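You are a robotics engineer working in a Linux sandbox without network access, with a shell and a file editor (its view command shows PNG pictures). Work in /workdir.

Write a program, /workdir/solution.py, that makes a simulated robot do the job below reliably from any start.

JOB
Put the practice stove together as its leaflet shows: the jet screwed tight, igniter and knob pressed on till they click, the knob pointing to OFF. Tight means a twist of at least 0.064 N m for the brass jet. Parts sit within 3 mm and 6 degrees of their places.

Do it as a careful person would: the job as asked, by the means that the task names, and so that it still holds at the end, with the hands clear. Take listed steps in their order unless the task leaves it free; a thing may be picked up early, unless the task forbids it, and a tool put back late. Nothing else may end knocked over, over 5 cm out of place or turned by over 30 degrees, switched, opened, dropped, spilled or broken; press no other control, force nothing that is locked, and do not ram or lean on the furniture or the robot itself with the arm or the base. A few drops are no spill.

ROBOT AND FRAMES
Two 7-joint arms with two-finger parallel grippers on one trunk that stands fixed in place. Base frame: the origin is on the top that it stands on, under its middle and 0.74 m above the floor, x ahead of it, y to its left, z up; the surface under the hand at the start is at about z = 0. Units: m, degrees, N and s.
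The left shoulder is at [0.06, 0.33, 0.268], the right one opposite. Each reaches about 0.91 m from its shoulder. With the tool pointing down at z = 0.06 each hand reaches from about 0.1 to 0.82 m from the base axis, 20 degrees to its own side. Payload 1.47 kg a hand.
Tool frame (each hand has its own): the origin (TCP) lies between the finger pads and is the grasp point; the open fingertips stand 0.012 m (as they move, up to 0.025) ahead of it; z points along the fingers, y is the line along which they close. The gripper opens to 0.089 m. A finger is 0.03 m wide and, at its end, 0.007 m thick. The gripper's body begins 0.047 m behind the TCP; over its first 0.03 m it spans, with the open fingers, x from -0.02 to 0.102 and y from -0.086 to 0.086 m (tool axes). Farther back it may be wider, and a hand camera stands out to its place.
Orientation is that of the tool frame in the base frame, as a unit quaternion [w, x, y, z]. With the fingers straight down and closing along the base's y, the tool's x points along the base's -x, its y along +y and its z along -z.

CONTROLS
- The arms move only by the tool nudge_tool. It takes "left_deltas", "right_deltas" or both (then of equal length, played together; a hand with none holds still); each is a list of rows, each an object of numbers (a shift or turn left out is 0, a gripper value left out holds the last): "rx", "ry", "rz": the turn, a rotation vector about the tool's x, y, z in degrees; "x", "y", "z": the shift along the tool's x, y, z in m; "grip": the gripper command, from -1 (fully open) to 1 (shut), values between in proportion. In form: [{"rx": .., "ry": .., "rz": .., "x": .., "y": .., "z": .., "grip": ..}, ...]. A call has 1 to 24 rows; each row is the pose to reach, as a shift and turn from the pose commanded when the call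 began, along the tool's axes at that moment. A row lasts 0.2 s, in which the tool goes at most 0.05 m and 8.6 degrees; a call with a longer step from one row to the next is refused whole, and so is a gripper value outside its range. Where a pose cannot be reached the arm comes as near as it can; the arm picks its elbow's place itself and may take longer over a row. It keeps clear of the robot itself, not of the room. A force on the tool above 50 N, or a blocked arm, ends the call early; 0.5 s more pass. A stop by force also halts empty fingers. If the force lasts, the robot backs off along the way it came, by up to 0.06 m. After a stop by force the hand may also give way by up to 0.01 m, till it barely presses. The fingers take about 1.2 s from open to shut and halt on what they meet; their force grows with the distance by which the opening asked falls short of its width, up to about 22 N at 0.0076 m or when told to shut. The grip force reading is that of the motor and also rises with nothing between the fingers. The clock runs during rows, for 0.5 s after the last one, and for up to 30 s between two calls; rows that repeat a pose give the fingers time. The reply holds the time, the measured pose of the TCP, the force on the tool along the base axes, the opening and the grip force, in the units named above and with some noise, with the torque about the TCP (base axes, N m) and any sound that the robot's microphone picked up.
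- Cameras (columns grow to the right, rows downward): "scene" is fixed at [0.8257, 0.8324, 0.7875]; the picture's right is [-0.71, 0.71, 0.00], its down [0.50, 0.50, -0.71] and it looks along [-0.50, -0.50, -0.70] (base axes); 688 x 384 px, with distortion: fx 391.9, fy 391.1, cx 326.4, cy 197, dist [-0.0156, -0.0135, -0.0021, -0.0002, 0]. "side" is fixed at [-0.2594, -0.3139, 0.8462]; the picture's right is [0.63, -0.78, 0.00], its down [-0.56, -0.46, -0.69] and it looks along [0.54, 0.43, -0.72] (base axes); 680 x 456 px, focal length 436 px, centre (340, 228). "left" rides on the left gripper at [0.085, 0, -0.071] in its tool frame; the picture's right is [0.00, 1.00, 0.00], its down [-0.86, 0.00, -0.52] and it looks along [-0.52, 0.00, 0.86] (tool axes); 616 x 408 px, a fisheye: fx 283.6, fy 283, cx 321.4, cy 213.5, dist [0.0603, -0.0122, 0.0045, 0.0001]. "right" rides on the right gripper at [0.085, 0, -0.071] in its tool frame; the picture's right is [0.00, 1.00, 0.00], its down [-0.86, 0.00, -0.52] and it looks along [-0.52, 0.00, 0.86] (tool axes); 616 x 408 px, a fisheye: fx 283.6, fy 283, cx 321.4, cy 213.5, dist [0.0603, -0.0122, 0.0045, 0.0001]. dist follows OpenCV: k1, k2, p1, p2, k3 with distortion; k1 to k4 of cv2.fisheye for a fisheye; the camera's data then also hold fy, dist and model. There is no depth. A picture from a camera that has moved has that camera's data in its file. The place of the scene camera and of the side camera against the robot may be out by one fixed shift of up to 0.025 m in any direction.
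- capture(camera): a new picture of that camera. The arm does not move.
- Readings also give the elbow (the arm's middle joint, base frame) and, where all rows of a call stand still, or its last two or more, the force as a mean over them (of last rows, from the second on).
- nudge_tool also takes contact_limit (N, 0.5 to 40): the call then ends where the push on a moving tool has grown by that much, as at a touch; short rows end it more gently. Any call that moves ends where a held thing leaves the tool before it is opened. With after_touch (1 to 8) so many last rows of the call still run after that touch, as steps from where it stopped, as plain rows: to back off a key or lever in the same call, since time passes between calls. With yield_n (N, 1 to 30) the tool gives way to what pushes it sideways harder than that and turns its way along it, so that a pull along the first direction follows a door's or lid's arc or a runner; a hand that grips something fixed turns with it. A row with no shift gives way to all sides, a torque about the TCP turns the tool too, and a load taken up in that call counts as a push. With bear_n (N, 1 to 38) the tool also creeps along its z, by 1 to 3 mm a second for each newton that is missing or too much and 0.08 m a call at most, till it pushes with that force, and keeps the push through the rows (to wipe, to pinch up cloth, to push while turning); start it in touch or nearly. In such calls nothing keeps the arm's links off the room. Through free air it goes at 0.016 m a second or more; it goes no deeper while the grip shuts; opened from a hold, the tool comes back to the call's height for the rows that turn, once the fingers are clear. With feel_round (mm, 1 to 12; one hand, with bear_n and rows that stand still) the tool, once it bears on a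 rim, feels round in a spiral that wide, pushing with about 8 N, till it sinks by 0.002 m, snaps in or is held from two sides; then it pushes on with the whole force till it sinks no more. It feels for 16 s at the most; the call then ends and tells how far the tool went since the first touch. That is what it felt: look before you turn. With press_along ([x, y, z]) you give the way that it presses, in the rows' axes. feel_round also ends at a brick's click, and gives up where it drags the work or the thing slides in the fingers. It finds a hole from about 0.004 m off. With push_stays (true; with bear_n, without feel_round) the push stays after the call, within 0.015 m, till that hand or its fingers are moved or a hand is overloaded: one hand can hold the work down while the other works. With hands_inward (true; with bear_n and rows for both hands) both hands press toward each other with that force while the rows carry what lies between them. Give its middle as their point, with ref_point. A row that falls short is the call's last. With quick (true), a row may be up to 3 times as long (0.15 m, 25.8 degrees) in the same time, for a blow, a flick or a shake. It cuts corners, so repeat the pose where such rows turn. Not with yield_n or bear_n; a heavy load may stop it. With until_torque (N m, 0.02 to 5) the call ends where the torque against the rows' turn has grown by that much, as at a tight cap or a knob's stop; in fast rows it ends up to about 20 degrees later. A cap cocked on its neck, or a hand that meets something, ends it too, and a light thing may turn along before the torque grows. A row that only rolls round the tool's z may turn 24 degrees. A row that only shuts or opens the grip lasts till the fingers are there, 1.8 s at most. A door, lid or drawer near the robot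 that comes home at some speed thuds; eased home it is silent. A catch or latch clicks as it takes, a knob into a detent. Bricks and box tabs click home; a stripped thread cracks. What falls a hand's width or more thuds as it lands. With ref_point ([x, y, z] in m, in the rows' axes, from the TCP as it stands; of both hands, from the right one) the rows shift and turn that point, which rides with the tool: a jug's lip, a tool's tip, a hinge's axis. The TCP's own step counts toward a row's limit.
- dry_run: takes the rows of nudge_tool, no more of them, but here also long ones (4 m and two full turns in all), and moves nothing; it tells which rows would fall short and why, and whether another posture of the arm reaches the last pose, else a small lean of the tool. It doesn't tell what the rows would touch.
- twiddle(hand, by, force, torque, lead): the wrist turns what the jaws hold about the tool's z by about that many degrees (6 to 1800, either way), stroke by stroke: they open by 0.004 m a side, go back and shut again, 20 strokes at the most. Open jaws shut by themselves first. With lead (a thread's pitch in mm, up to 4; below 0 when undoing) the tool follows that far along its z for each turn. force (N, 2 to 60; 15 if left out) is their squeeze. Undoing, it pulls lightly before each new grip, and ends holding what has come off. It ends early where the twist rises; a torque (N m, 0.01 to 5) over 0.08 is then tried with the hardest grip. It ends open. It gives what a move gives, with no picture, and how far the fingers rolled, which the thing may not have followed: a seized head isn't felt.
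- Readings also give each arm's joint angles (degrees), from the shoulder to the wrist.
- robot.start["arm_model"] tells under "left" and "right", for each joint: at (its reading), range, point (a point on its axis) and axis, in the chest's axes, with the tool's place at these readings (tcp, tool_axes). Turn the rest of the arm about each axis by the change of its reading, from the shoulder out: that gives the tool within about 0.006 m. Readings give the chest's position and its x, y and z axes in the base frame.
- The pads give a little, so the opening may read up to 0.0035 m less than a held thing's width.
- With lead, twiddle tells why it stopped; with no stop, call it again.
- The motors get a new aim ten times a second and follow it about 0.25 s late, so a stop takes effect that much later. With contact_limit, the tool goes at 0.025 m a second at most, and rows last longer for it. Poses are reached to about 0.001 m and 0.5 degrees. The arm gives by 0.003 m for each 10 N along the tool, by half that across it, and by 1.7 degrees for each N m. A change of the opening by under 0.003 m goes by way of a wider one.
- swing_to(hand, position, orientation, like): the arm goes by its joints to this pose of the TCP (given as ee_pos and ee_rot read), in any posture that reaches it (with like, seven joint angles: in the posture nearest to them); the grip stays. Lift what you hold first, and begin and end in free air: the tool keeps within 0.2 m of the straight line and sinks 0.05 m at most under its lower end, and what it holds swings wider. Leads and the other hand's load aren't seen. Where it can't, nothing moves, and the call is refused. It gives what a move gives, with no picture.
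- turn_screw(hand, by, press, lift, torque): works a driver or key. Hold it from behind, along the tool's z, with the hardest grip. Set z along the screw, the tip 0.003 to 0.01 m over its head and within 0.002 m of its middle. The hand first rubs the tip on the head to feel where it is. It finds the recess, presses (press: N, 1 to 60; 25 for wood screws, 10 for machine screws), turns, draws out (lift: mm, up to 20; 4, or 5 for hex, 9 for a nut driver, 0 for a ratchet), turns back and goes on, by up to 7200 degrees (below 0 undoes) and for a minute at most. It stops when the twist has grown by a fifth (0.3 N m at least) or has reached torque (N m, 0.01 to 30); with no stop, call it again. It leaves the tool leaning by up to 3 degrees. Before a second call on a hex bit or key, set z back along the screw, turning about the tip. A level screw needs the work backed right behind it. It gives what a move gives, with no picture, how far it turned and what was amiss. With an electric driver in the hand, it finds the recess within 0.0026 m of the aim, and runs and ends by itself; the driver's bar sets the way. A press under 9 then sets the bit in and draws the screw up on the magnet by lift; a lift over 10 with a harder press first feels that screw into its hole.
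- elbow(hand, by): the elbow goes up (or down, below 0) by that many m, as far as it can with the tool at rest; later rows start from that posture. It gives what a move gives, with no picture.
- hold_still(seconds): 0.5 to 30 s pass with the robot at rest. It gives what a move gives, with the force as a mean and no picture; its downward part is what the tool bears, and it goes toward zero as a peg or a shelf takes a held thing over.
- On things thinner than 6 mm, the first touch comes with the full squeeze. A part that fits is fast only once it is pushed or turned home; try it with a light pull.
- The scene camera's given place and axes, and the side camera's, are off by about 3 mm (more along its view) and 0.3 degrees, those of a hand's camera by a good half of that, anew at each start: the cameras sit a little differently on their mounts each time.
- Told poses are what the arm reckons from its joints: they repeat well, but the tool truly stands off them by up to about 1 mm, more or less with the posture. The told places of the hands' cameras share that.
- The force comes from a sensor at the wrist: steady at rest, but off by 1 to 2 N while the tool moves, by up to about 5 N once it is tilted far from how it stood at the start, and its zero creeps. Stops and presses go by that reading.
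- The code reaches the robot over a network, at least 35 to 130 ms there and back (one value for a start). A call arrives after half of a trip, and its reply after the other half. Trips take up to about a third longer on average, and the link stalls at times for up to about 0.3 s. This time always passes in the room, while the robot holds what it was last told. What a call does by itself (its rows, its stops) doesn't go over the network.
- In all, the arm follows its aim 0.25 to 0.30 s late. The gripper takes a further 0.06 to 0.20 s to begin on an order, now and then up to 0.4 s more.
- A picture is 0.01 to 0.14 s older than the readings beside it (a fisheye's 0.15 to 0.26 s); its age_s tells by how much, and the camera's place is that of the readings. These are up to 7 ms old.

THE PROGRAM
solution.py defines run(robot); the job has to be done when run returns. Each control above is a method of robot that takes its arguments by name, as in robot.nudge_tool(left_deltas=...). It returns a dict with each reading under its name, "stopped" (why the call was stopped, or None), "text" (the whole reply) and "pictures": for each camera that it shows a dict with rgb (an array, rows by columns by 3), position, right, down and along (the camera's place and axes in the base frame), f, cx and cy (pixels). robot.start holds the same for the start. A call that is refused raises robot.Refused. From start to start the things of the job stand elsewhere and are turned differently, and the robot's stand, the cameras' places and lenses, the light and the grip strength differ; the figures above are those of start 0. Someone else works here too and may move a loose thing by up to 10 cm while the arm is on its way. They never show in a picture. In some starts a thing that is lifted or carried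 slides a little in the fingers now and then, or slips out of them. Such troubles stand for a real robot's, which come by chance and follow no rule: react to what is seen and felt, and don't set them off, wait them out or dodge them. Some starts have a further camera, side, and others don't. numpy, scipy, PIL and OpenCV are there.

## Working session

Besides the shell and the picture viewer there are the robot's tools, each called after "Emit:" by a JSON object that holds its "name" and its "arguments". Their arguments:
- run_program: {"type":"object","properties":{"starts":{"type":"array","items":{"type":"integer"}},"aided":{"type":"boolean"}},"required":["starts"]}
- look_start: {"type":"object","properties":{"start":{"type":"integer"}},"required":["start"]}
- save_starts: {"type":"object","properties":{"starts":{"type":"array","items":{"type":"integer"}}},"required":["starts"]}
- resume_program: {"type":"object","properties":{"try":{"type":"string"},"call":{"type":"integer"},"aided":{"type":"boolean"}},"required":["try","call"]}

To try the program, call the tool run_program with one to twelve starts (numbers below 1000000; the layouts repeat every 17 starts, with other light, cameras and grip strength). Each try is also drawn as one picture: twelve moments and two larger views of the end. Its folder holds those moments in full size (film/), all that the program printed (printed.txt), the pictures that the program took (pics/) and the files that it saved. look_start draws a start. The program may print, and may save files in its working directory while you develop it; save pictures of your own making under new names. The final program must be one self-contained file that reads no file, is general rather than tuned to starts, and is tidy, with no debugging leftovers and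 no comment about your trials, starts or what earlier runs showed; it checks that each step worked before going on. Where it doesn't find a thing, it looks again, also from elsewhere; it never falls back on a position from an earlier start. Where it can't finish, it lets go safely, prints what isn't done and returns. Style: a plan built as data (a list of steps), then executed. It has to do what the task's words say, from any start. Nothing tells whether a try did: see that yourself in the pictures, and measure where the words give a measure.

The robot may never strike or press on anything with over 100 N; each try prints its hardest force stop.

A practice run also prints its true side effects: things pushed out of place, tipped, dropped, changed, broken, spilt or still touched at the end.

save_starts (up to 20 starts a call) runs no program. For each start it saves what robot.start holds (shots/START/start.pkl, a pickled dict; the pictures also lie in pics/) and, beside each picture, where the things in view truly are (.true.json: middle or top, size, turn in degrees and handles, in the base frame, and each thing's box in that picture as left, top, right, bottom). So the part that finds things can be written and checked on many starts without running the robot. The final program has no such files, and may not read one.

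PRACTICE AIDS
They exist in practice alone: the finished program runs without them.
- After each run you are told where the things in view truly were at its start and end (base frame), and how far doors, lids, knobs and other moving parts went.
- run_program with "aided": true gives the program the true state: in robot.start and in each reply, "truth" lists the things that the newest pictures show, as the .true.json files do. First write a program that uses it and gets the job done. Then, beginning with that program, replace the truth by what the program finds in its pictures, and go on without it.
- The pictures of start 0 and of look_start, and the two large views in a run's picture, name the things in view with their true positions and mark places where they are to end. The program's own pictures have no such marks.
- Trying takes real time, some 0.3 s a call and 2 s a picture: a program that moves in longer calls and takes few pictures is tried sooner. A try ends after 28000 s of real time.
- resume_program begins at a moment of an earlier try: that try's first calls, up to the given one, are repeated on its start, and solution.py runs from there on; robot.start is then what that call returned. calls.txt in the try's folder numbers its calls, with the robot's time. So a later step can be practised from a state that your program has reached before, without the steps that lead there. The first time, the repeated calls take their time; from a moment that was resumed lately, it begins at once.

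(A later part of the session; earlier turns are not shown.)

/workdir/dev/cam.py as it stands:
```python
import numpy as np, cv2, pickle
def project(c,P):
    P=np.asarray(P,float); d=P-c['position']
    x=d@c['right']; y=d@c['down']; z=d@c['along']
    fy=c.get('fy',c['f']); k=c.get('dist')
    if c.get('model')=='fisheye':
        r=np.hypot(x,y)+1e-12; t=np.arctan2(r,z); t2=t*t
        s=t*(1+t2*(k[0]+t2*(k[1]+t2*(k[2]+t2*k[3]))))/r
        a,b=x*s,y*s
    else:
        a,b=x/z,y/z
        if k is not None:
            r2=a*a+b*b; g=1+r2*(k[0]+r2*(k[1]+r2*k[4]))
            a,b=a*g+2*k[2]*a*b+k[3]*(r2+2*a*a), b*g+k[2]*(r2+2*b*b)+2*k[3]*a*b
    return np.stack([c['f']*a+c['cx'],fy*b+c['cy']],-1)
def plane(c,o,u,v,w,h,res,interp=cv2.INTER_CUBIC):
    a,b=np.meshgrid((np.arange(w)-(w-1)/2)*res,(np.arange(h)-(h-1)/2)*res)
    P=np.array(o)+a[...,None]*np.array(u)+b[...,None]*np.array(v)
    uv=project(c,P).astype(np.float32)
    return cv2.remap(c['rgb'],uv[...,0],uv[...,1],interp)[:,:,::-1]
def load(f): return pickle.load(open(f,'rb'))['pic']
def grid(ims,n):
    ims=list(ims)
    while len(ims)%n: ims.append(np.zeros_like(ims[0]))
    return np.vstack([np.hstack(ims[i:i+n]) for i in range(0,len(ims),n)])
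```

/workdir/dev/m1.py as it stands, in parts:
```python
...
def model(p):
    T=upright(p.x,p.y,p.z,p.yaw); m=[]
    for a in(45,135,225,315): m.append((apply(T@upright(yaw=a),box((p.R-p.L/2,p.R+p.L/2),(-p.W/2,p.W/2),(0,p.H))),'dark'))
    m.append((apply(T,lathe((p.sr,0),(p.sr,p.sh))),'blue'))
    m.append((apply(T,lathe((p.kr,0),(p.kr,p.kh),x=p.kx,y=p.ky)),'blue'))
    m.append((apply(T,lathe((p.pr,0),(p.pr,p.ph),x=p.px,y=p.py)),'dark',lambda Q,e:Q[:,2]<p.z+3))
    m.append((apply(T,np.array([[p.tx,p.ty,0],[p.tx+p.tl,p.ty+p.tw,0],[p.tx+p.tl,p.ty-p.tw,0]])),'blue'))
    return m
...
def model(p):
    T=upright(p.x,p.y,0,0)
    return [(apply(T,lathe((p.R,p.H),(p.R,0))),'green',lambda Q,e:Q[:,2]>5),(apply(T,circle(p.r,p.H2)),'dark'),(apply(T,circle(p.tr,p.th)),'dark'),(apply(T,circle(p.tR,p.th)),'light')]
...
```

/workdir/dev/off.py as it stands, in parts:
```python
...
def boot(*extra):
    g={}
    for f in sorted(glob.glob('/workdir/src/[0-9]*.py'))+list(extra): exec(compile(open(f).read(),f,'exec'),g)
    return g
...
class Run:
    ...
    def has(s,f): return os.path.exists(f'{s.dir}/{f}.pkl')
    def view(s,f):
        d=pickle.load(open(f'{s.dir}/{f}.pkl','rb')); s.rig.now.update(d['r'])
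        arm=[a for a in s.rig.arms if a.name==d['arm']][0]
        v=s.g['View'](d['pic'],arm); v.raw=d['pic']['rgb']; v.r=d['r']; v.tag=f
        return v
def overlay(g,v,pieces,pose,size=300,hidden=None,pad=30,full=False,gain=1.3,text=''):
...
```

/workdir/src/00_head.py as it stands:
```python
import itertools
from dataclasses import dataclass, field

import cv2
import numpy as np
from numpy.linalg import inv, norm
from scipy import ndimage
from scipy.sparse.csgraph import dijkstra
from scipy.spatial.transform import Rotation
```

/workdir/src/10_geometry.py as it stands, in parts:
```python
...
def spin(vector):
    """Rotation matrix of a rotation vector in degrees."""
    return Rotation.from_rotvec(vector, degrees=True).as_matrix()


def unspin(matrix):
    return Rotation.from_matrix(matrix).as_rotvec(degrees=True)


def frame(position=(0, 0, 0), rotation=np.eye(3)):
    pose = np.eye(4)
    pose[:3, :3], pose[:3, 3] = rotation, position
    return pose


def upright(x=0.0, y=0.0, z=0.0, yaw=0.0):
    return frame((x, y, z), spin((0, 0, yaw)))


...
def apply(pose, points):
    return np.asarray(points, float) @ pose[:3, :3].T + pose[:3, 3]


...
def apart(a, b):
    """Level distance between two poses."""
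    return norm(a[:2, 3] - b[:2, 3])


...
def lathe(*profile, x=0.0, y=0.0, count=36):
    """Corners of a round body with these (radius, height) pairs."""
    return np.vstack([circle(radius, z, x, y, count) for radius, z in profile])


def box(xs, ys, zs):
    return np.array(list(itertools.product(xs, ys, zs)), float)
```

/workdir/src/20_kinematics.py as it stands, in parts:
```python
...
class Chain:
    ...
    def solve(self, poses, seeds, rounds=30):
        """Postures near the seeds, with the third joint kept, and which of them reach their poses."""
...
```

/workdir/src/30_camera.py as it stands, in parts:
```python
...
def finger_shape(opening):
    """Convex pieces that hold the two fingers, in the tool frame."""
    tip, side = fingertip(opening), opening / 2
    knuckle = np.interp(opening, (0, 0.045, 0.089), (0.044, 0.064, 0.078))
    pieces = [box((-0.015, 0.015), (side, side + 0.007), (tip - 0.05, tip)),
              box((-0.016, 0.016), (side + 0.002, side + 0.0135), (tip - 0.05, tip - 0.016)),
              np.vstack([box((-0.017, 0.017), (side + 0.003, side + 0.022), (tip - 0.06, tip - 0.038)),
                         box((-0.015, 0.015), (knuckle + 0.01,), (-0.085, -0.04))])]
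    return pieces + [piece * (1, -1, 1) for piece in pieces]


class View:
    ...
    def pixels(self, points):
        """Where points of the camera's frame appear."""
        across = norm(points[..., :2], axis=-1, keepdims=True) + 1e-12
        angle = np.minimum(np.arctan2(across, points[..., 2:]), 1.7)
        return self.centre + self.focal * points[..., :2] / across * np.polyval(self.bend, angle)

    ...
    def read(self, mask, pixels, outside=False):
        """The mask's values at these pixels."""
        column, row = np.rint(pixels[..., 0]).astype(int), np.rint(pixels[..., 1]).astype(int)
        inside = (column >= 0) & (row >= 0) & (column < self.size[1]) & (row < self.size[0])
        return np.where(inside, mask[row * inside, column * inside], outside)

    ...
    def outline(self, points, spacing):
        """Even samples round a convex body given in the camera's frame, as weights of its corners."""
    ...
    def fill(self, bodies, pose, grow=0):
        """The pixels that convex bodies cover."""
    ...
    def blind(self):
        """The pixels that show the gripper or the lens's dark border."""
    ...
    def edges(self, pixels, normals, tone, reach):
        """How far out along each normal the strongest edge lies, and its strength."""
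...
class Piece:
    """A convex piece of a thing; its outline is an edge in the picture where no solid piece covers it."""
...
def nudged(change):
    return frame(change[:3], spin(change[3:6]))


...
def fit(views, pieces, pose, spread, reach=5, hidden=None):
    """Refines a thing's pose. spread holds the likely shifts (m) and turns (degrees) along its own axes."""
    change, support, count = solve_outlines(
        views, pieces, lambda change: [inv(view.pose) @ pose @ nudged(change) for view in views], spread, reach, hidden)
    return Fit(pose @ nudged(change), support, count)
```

View /workdir/v/sv.png

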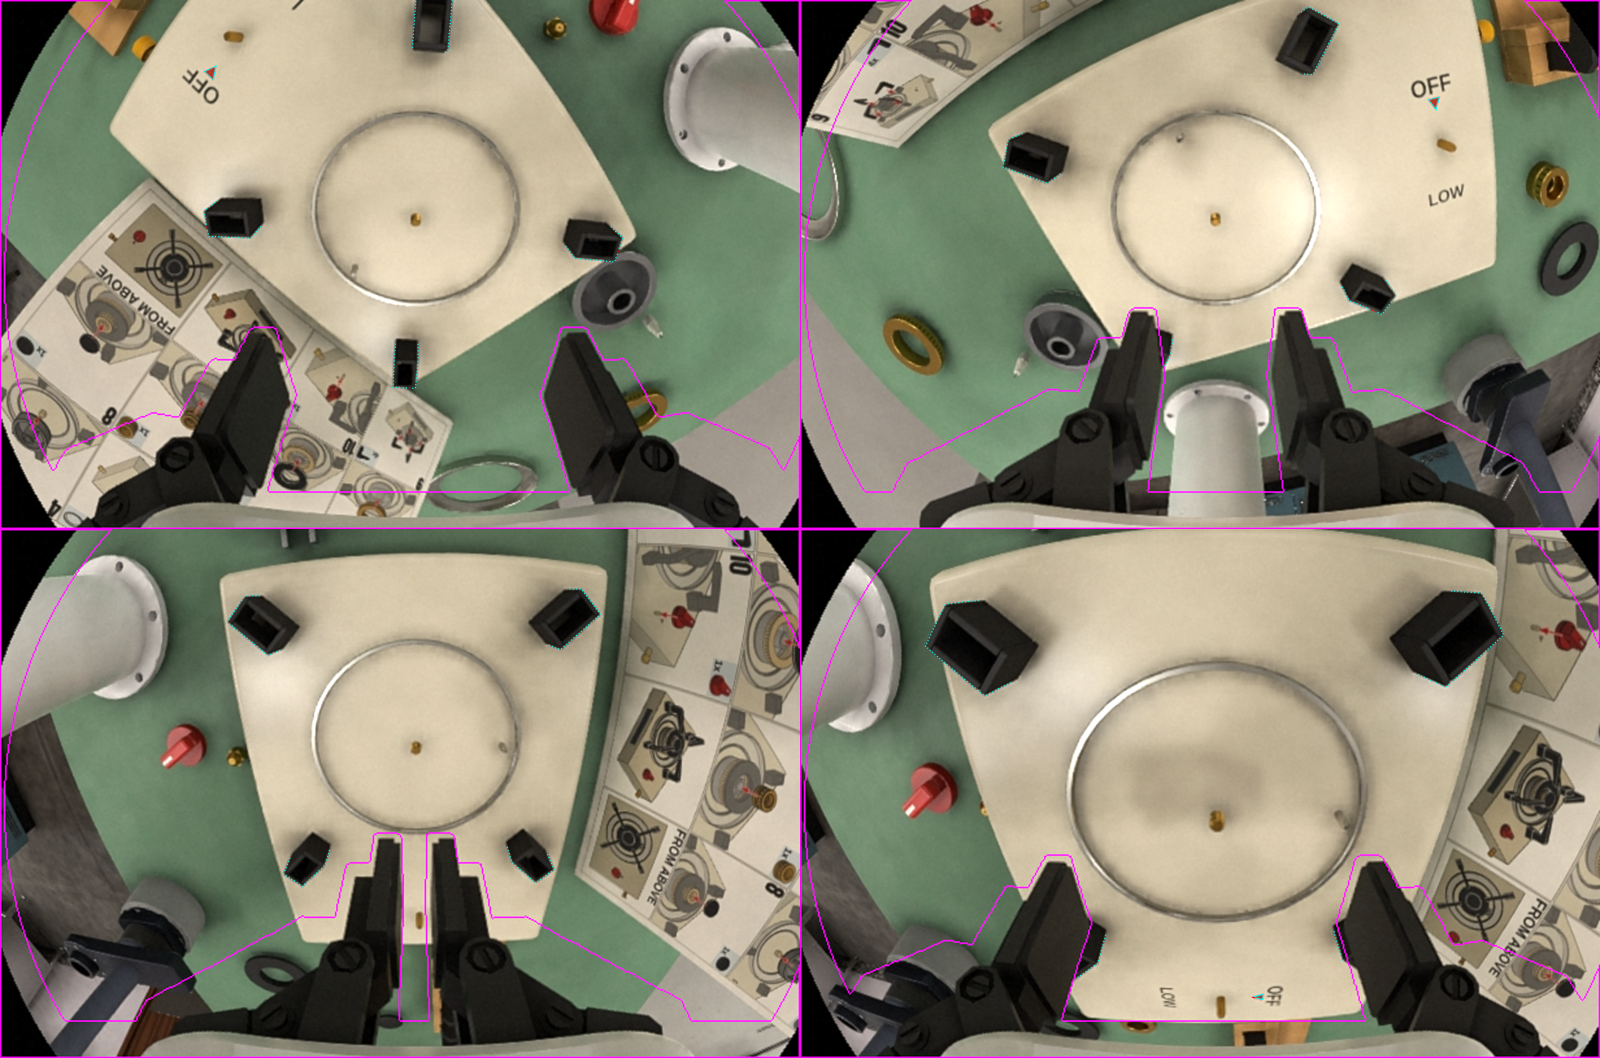

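```bash
cd /workdir; python3 - <<'E'
s=open('src/30_camera.py').read()
s=s.replace('''              np.vstack([box((-0.017, 0.017), (side + 0.003, side + 0.022), (tip - 0.06, tip - 0.038)),
                         box((-0.015, 0.015), (knuckle + 0.01,), (-0.085, -0.04))])]''','''              np.vstack([box((-0.014, 0.014), (side + 0.003, side + 0.018), (tip - 0.06, tip - 0.04)),
                         box((-0.008, 0.012), (knuckle + 0.008,), (-0.075, -0.042))])]''')
open('src/30_camera.py','w').write(s)
E
cat > src/50_things.py <<'E'
# ---------------------------------------------------------------- the things (measures in mm)

MM = 0.001


def turned(*profile, tone=None, x=0.0, y=0.0, count=48, **how):
    return Piece(MM * lathe(*profile, x=x, y=y, count=count), tone, **how)


def rim(radius, height, tone):
    return turned((radius, height), tone=tone, solid=False)


def slab(xs, ys, zs, tone=None, **how):
    return Piece(MM * box(xs, ys, zs), tone, **how)


def prism(corners, ys, tone=None):
    """A flat piece with these (x, z) corners."""
    return Piece(MM * np.array([(x, y, z) for x, z in corners for y in ys], float), tone)


def placed(pose, pieces, **changes):
    return [replace(piece, points=apply(pose, piece.points), **changes) for piece in pieces]


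# The stove's frame lies on its top at the burner's middle; x runs from the spindle toward the OFF mark.
STOVE_HEIGHT = 0.07
STOVE_TOP = ((-0.112, 0.112), (-0.196, 0.112))
SOCKETS = [upright(yaw=45 + 90 * number) @ upright(0.112, yaw=180) for number in range(4)]
SOCKET = slab((-14.35, 14.35), (-8.35, 8.35), (0, 23.4), "dark", lowest=0.004)
STOVE_MARKS = [*(placed(socket, [SOCKET])[0] for socket in SOCKETS),
               Piece(MM * np.array([(21.5, -150, 0), (29, -146, 0), (29, -154, 0)]), "red")]

SHAPES = {
    "igniter": [turned((6.5, 0), (6.5, 12), (4.5, 26), (3, 28), tone="any")],
    "jet": [Piece(MM * np.vstack([apply(upright(yaw=30), lathe((8.08, 0), (8.08, 10), count=6)), lathe((4, 16))]), "brass")],
    "drip": [rim(88.7, 13, "any"), rim(65.5, 2.5, "any")],
    "cup": [turned((44, 0), (44, 24)), rim(44, 24, "any"), rim(37, 24, "any"), rim(13.5, 36, "light"), rim(9.8, 36, "dark"),
            slab((40, 58), (9, 12), (0, 10), "any"), slab((40, 58), (-12, -9), (0, 10), "any")],
    "flame": [rim(46, 17.7, "any"), rim(30, 17.7, "any")],
    "cover": [turned((48, 7), (48, 9.6), tone="dark"), rim(25, 11, "any")],
    "crown": [rim(19.8, 22, "any"), rim(12.3, 22, "any")],
    "cap": [turned((21.5, 6), (21.5, 10), (18, 13), tone="dark")],
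    "knob": [turned((18, 0), (18, 8), tone="red"), slab((-19, 19), (-6, 6), (8, 27), "red")],
    "prong": [prism([(-10.5, 0), (10.5, 0), (10.5, 74), (-10.5, 74)], (-4, 4), "dark"), prism([(-10, 60), (72, 66), (72, 74), (-10, 74)], (-5, 5), "dark")],
}


E
sed -i 's/from dataclasses import dataclass, field/from dataclasses import dataclass, field, replace/' src/00_head.py
cd dev; cat >> off.py <<'E'
NAMES={'igniter':'spark igniter','jet':'brass jet','drip':'drip ring','cup':'burner cup','flame':'brass flame ring','cover':'flame ring cover','crown':'brass crown','cap':'crown cap','knob':'stove knob','prong':'pan prong'}
def tpose(g,t):
    up=g['upright']; n=t['name']; p=up(*t['centre'][:2],t['centre'][2]-t['size'][2]/2,t['yaw'])
    if n=='burner cup': p=p@up(0,-0.007,0,90)
    if n=='stove knob': p=p@up(yaw=90)
    if n=='pan prong': p=p@up(0.031,0,0,180)
    if n=='practice stove': p=up(t['centre'][0],t['centre'][1]+.0555,.07)
    return p
def true_near(g,v,key):
    import numpy as np
    c=[t for t in v.r['truth'] if t['name']==NAMES[key.rstrip('0123')]]
    if not c: return None
    return tpose(g,min(c,key=lambda t:np.linalg.norm(np.array(t['centre'])-v.tool[:3,3])))
def calibrate(g,r):
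    import numpy as np
    inv=np.linalg.inv; nudged=g['nudged']
    S=tpose(g,[t for t in r.robot.start['truth'] if t['name']=='practice stove'][0])
    V0=[r.view(f'{k}_done') for k in NAMES if r.has(f'{k}_done') and k!='knob']
    for a in r.rig.arms:
        V=[v for v in V0 if v.arm is a]
        if not V: continue
        ch,sup,n=g['solve_outlines'](V,g['STOVE_MARKS'],lambda c:[inv(v.told@nudged(c[6:]))@S@nudged(c) for v in V],[.0007,.0007,1e-5,.1,.1,.2,.002,.002,.002,.2,.2,.2],10)
        a.mount_error=nudged(ch[6:]); a.calibrated=True; a.S=S@nudged(ch)
    return S
E
cat > p2.py <<'E'
from off import *
from cam import grid
g=boot(); globals().update(g); np.set_printoptions(precision=1,suppress=True,linewidth=200)
r=Run(g,sys.argv[1]); calibrate(g,r); ims=[]
for key in sys.argv[2:]:
    for st in('pre','down','held','near','done'):
        v=r.view(f'{key}_{st}'); P=true_near(g,v,key); sh=SHAPES[key.rstrip('0123')]
        f=fit([v],sh,P,[.001,.001,.0005,1,1,2],5); print(key,st,(inv(P)@f.pose)[:3,3]*1000,unspin((inv(P)@f.pose)[:3,:3]),'%.2f'%f.support,f.count)
        ims.append(overlay(g,v,sh,f.pose,330))
cv2.imwrite('../v/sv.png',grid(ims,5))
E
python3 p2.py 015_start16 igniter jet cup knob prong0 >/dev/null
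```

```text
(no output)
```

View /workdir/v/sv.png

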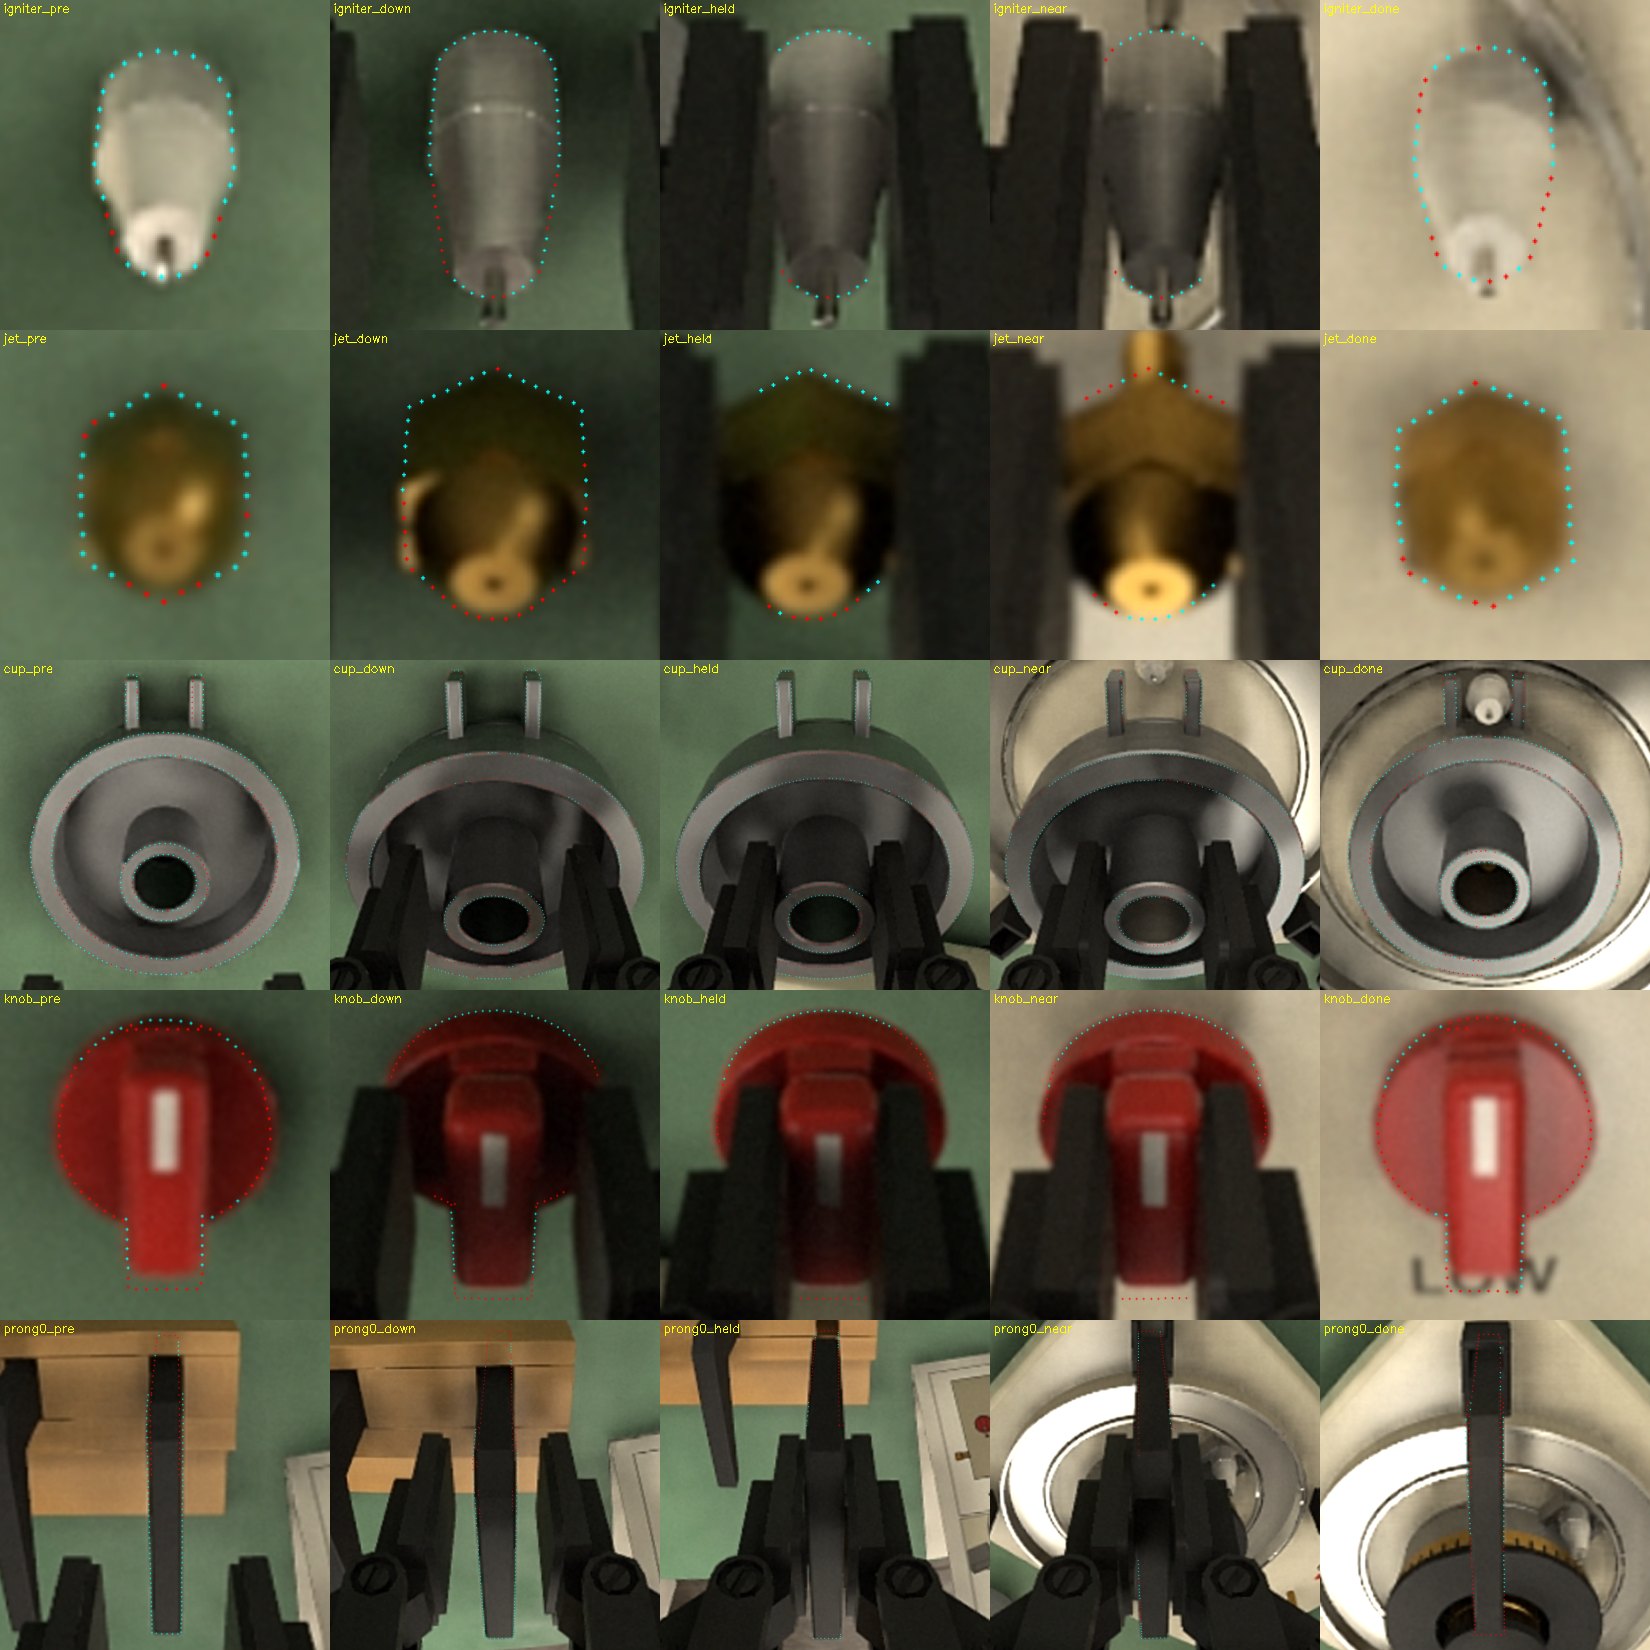

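```bash
cd /workdir/dev; ls ../runs/007_start10/*.pkl | xargs -n1 basename | tr '\n' ' '; cat > p3.py <<'E'
from off import *
from cam import grid,plane
g=boot(); globals().update(g)
r=Run(g,'007_start10'); ims=[]
for n in('pan_prong','brass_jet','spark_igniter','brass_crown','crown_cap','flame_ring_cover','burner_cup'):
    best=[]
    for k in (0,1):
        if not r.has(f'{n}_side{k}'): continue
        d=pickle.load(open(f'{r.dir}/{n}_side{k}.pkl','rb')); c=d['pic']; o='left' if d['arm']=='right' else 'right'
        p=np.array(d['r'][o+'_ee_pos']); R=Rotation.from_quat(np.roll(d['r'][o+'_ee_rot'],-1)).as_matrix(); a=c['along']
        ax=R[:,0] if abs(a@R[:,1])>abs(a@R[:,0]) else R[:,1]
        best.append((abs(a@R[:,1]),cv2.convertScaleAbs(plane(c,p-(0,0,0.04 if 'prong' in n else 0.025),ax,(0,0,-1),450,450,0.00036 if n in('pan_prong','flame_ring_cover','burner_cup') else 0.00015),alpha=1.7)))
    if best: ims.append(min(best,key=lambda b:b[0] if 'prong' not in n else -b[0])[1])
d=pickle.load(open(f'{r.dir}/pan_prong_v1.pkl','rb')); ims.append(cv2.resize(d['pic']['rgb'][40:340,170:470,::-1],(450,450)))
cv2.imwrite('../v/sv.png',grid(ims,4))
E
python3 p3.py
```

```text
brass_crown_down.pkl brass_crown_held.pkl brass_crown_pre.pkl brass_crown_side0.pkl brass_crown_side1.pkl brass_crown_v0.pkl brass_crown_v1.pkl brass_flame_ring_down.pkl brass_flame_ring_pre.pkl brass_flame_ring_v0.pkl brass_flame_ring_v1.pkl brass_jet_down.pkl brass_jet_held.pkl brass_jet_pre.pkl brass_jet_side0.pkl brass_jet_side1.pkl brass_jet_v0.pkl brass_jet_v1.pkl burner_cup_down.pkl burner_cup_held.pkl burner_cup_pre.pkl burner_cup_side0.pkl burner_cup_side1.pkl burner_cup_v0.pkl burner_cup_v1.pkl crown_cap_down.pkl crown_cap_held.pkl crown_cap_pre.pkl crown_cap_side0.pkl crown_cap_side1.pkl crown_cap_v0.pkl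 crown_cap_v1.pkl drip_ring_down.pkl drip_ring_pre.pkl drip_ring_v0.pkl drip_ring_v1.pkl flame_ring_cover_down.pkl flame_ring_cover_held.pkl flame_ring_cover_pre.pkl flame_ring_cover_side0.pkl flame_ring_cover_side1.pkl flame_ring_cover_v0.pkl flame_ring_cover_v1.pkl pan_prong_down.pkl pan_prong_held.pkl pan_prong_pre.pkl pan_prong_side0.pkl pan_prong_side1.pkl pan_prong_v0.pkl pan_prong_v1.pkl spark_igniter_down.pkl spark_igniter_held.pkl spark_igniter_pre.pkl spark_igniter_side0.pkl spark_igniter_side1.pkl spark_igniter_v0.pkl spark_igniter_v1.pkl stove_knob_pre.pkl stove_knob_v0.pkl stove_knob_v1.pkl 
```

View /workdir/v/sv.png

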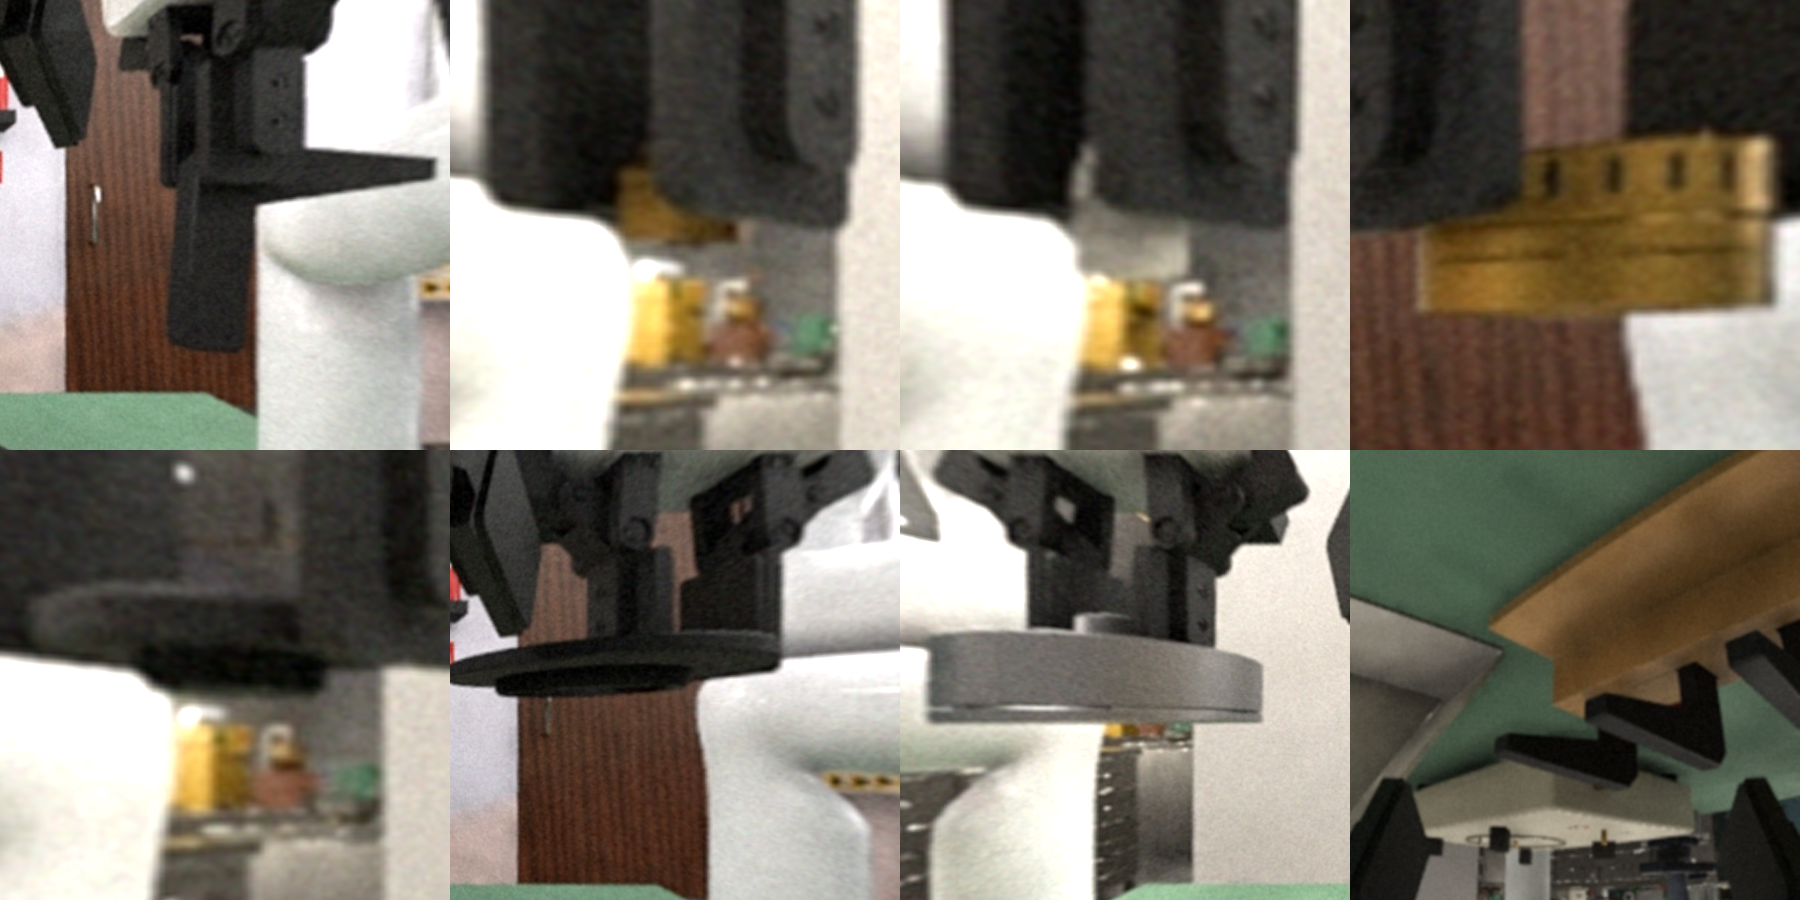

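```bash
cd /workdir/dev; cat > dims.py <<'E'
from off import *
from cam import grid
g=boot(); globals().update(g); np.set_printoptions(precision=2,suppress=True,linewidth=200)
class D(dict): __getattr__=dict.__getitem__
def samples(v,pieces,T,reach,hidden):
    pose=v.pose@T; covers=[cv2.erode(v.fill([p.points],pose).astype(np.uint8),None).astype(bool) if p.solid else None for p in pieces]; out=[]
    for k,p in enumerate(pieces):
        C=apply(T,p.points)
        if p.tone is None or C[:,2].min()<.01: continue
        i,j,s=v.outline(C,2.5); P=p.points[i]*(1-s)+p.points[j]*s; px=v.pixels(apply(T,P))
        n=v.pixels(apply(T,P+.01*(p.points[j]-p.points[i])))-px; n=n[:,::-1]*(1,-1)/(norm(n,axis=1,keepdims=True)+1e-12); n*=np.sign(((px-px.mean(0))*n).sum())
        keep=(P[:,2]>p.lowest)&~v.read(hidden,px+2*n,True)&~v.read(hidden,px-n,True)
        for o,c in zip(pieces,covers):
            if p.solid and c is not None and o is not p: keep&=~v.read(c,px+2*n)
        if keep.any():
            off,st=v.edges(px[keep],n[keep],p.tone,reach); out.append((k,i[keep],j[keep],s[keep],n[keep],px[keep]+off[:,None]*n[keep],np.clip(st/.03-.5,0,1)))
    return out
def solve_dims(model,d0,obs,sd=2.,reaches=(5,4,3,3,2,2,2,2)):
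    names=list(d0); d=np.array([d0[k] for k in names],float); dp=d.copy(); X=np.zeros((len(obs),6)); nd=len(d)
    for reach in reaches:
        H=np.diag(np.r_[np.full(nd,sd**-2),np.ones(6*len(obs))]); b=np.r_[(d-dp)/sd**2,X.ravel()]; good=tot=0
        for o,(v,P,sp,kw) in enumerate(obs):
            sp=np.array(sp); T=lambda x: inv(v.pose)@P@nudged(x*sp)
            S=samples(v,model(D(zip(names,d)),**kw),T(X[o]),reach,v.blind())
            if not S: continue
            def res(z):
                m=model(D(zip(names,z[:nd])),**kw); t=T(z[nd:])
                return np.concatenate([((v.pixels(apply(t,m[k].points[i]*(1-s)+m[k].points[j]*s))-e)*n).sum(1) for k,i,j,s,n,e,w in S])
            z=np.r_[d,X[o]]; r=res(z); J=np.array([res(z+.01*u)-r for u in np.eye(len(z))]).T/.01
            w0=np.concatenate([s[-1] for s in S]); w=w0/(1+(r/(.3*reach))**2); ix=np.r_[:nd,nd+6*o:nd+6*o+6]
            H[np.ix_(ix,ix)]+=J.T@(J*w[:,None]); b[ix]+=J.T@(w*r); good+=((abs(r)<.8)&(w0>.3)).sum(); tot+=len(r)
        st=-np.linalg.solve(H,b); d+=st[:nd]; X+=st[nd:].reshape(-1,6)
    print(' '.join(f'{k}={a:.1f}({e:.1f})' for k,a,e in zip(names,d,np.sqrt(np.diag(inv(H))))),'support %.2f'%(good/tot),len(obs))
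    return D(zip(names,d)),[P@nudged(x*np.array(sp)) for x,(v,P,sp,kw) in zip(X,obs)]
RUNS=[Run(g,r) for r in('015_start5','015_start16','015_start15','012_start16','012_start5','011_start16')]
for r in RUNS: calibrate(g,r)
def gather(key,stages=('pre','down','held','over','near','done')):
    obs=[]
    for r in RUNS:
        for st in stages:
            if not r.has(f'{key}_{st}'): continue
            v=r.view(f'{key}_{st}'); P=true_near(g,v,key)
            if P is None or apart(P,v.tool)>0.12 or (st in('held','over','near') and (v.opening<.001 or P[2,3]<.01)): continue
            obs.append((v,P,[.0007,.0007,.0005,.4,.4,1] if st in('pre','down') else [.0007,.0007,.0007,1.5,1.5,1.5],{}))
    return obs
def show(model,d,obs,poses,n=6,size=300):
    pick=np.linspace(0,len(obs)-1,n).astype(int)
    return [overlay(g,obs[k][0],model(d,**obs[k][3]),poses[k],size,pad=40) for k in pick]
E
cat > p4.py <<'E'
from dims import *
ims=[]
def go(key,model,d0,**kw):
    obs=gather(key,**kw); print(key,end=' '); d,P=solve_dims(model,d0,obs); ims.extend(show(model,d,obs,P))
go('igniter',lambda p:[turned((p.r,0),(p.r,p.h1),(p.r2,p.h2),tone='any')],dict(r=6.5,h1=16,r2=3.3,h2=28),stages=('pre','down','held','over','near'))
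go('jet',lambda p:[Piece(MM*np.vstack([apply(upright(yaw=30),lathe((p.r,0),(p.r,p.h1),count=6)),lathe((p.r2,p.h2))]),'any'),rim(p.r2,p.h2,'light')],dict(r=8.08,h1=9,r2=3.3,h2=16))
go('knob',lambda p:[turned((p.r,0),(p.r,p.h1),tone='red'),prism([(-p.a,6),(p.a,6),(p.a,p.h3),(p.b,p.h2),(-p.b,p.h2),(-p.a,p.h3)],(-p.w,p.w),'red'),slab((p.m0,p.m1),(-p.mw,p.mw),(p.h2,),'light',solid=False)],dict(r=18.3,h1=7,a=19,b=17,h2=27,h3=25,w=6.3,m0=3,m1=15,mw=1.7))
go('cup',lambda p:[turned((p.r,0),(p.r,p.h)),rim(p.r,p.h,'any'),rim(p.ri,p.h,'any'),rim(p.t,p.th,'any'),rim(p.ti,p.th,'dark'),slab((40,p.fx),(p.f0,p.f1),(0,p.fh),'any'),slab((40,p.fx),(-p.f0,-p.f1),(0,p.fh),'any')],dict(r=44,h=24,ri=37,t=13.5,th=36,ti=9.8,fx=58,f0=9,f1=12,fh=10))
go('drip',lambda p:[rim(p.r,p.h,'any'),rim(p.ri,p.hi,'any')],dict(r=88.7,h=13,ri=65.5,hi=2.5))
go('flame',lambda p:[rim(p.r,p.h,'any'),rim(p.ri,p.h,'any')],dict(r=46,h=18,ri=30))
cv2.imwrite('../v/sv.png',grid(ims,6)); ims=[]
go('cover',lambda p:[turned((p.r,p.h0),(p.r,p.h1),tone='any'),rim(p.ri,p.h,'any')],dict(r=48,h0=6,h1=9.6,ri=25,h=11))
go('crown',lambda p:[rim(p.r,p.h,'any'),rim(p.ri,p.h,'any'),turned((p.r0,0),(p.r,p.h),tone='any')],dict(r=19.8,h=22,ri=12.3,r0=19))
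go('cap',lambda p:[turned((p.r,p.h0),(p.r,p.h1),(p.r2,13),tone='dark')],dict(r=21.5,h0=6,h1=10,r2=18))
def prong(p,low=0.):
    a=prism([(-p.a,0),(p.a,0),(p.a,p.H),(-p.b,p.H),(-p.a,p.h0)],(-p.w,p.w),'dark'); b=prism([(0,p.h1),(p.L,p.h2),(p.L,p.H),(0,p.H)],(-p.w,p.w),'dark'); a.lowest=low
    return [a,b]
obs=[]
for r in RUNS:
    for f in ['prong%d_%s'%(k,s) for k in range(4) for s in('pre','held','over','done')]+['knob_near','knob_done']:
        if not r.has(f): continue
        v=r.view(f)
        for t in v.r['truth']:
            if t['name']=='pan prong' and t['tilt']<5:
                P=upright(*t['centre'],t['yaw']+180)@frame((0,0,0),spin((0,t['tilt'],0)))@upright(-.031,0,-.037)
                if norm(v.project(apply(P,(.03,0,.06)))-(320,170))<170 and norm(P[:3,3]-v.pose[:3,3])<.25: obs.append((v,P,[.0007,.0007,.0005,.7,1,1],dict(low=0.032 if P[2,3]<.073 else -1)))
d,P=solve_dims(prong,dict(a=10.5,b=8,H=74,h0=68,h1=56,h2=68,L=72,w=5),obs); ims.extend(show(prong,d,obs,P,18))
cv2.imwrite('../v/sv2.png',grid(ims,6))
E
time python3 p4.py
```

```text
igniter r=6.5(0.0) h1=11.4(0.5) r2=3.3(0.1) h2=27.9(0.1) support 0.81 30
jet r=7.9(0.0) h1=10.6(0.2) r2=3.1(0.0) h2=16.0(0.1) support 0.77 36
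knob r=18.9(0.1) h1=7.7(0.2) a=21.9(0.1) b=14.8(0.7) h2=27.6(0.5) h3=18.4(0.4) w=5.9(0.1) m0=3.2(0.5) m1=16.4(0.4) mw=1.7(0.0) support 0.89 12
cup r=43.7(0.1) h=23.6(0.1) ri=36.3(0.0) t=13.9(0.0) th=35.5(0.1) ti=9.5(0.0) fx=57.6(0.1) f0=8.3(0.0) f1=11.7(0.0) fh=11.8(0.1) support 0.77 36
drip r=88.6(0.1) h=13.1(0.1) ri=66.0(0.1) hi=2.8(0.2) support 0.76 36
flame r=45.8(0.1) h=17.2(0.2) ri=30.2(0.0) support 0.80 23
cover r=48.2(0.1) h0=5.8(0.3) h1=9.5(0.2) ri=25.2(0.0) h=9.7(0.2) support 0.91 18
crown r=19.7(0.0) h=22.0(0.1) ri=12.2(0.0) r0=19.9(0.1) support 0.81 18
cap r=21.5(0.1) h0=5.2(0.3) h1=10.4(0.3) r2=18.0(2.0) support 0.84 14
a=9.8(0.1) b=5.6(0.2) H=73.3(0.2) h0=65.7(0.9) h1=52.1(0.6) h2=66.9(0.5) L=72.6(0.2) w=5.0(0.0) support 0.82 56
real	0m19.579s
user	0m19.621s
sys	0m0.562s
```

View /workdir/v/sv2.png

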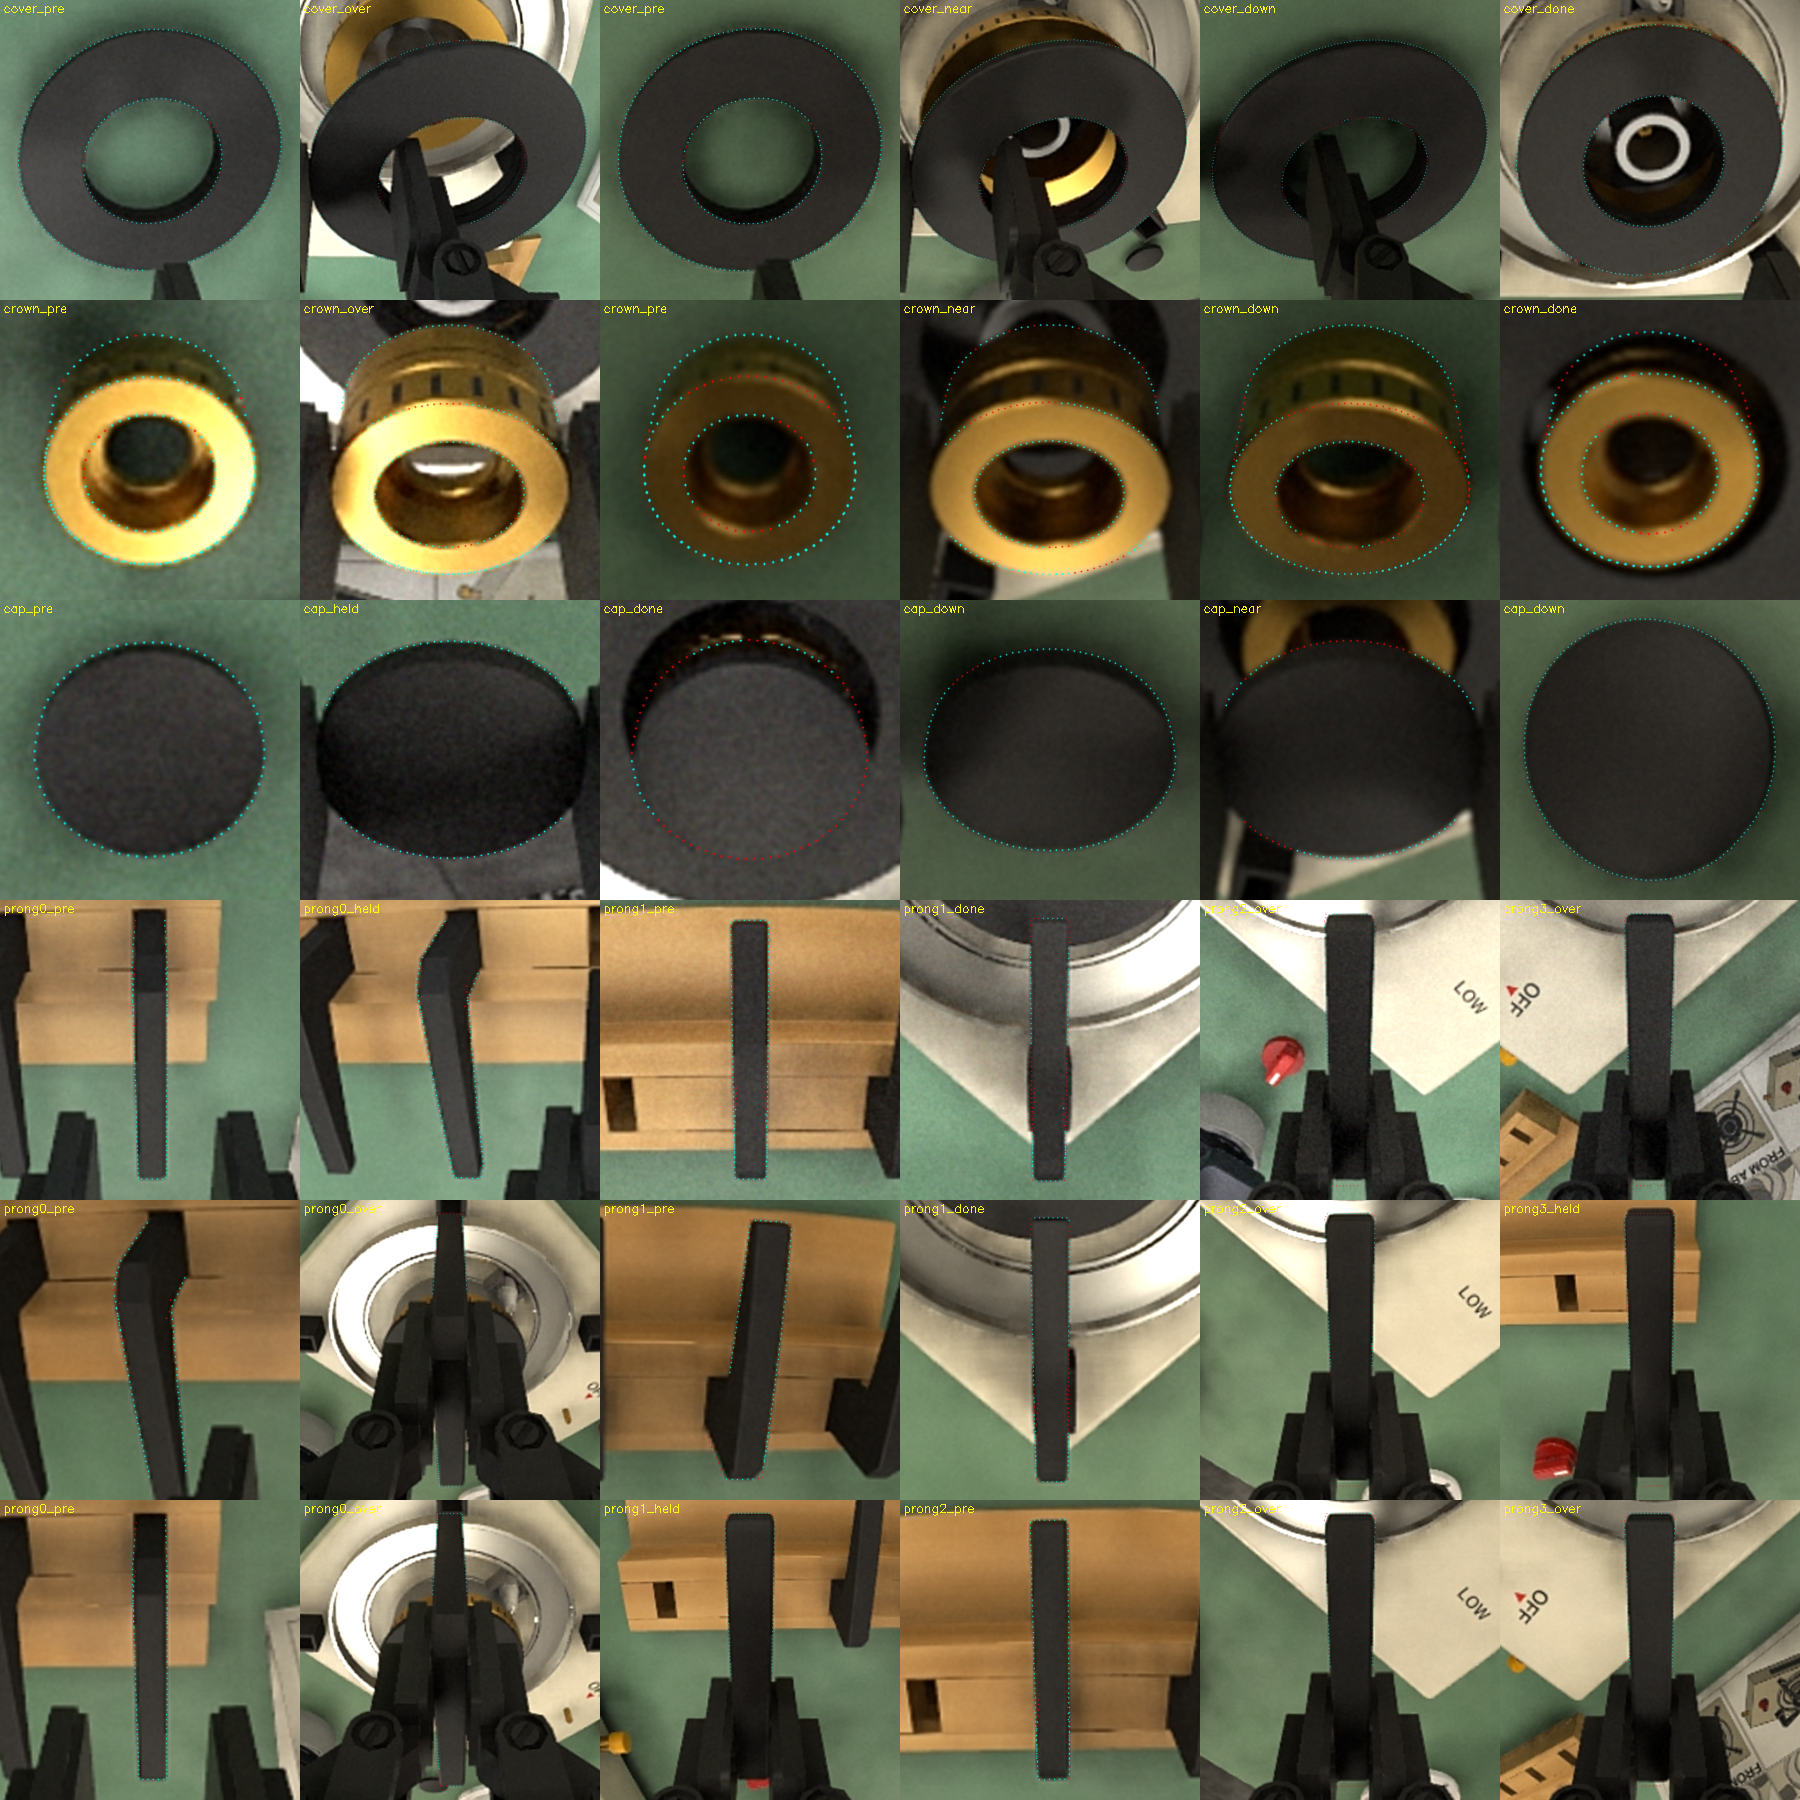

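```bash
cd /workdir/v; python3 -c "
import cv2; im=cv2.imread('sv.png'); cv2.imwrite('sv3.png',im[300:900])"
```

```text
(no output)
```

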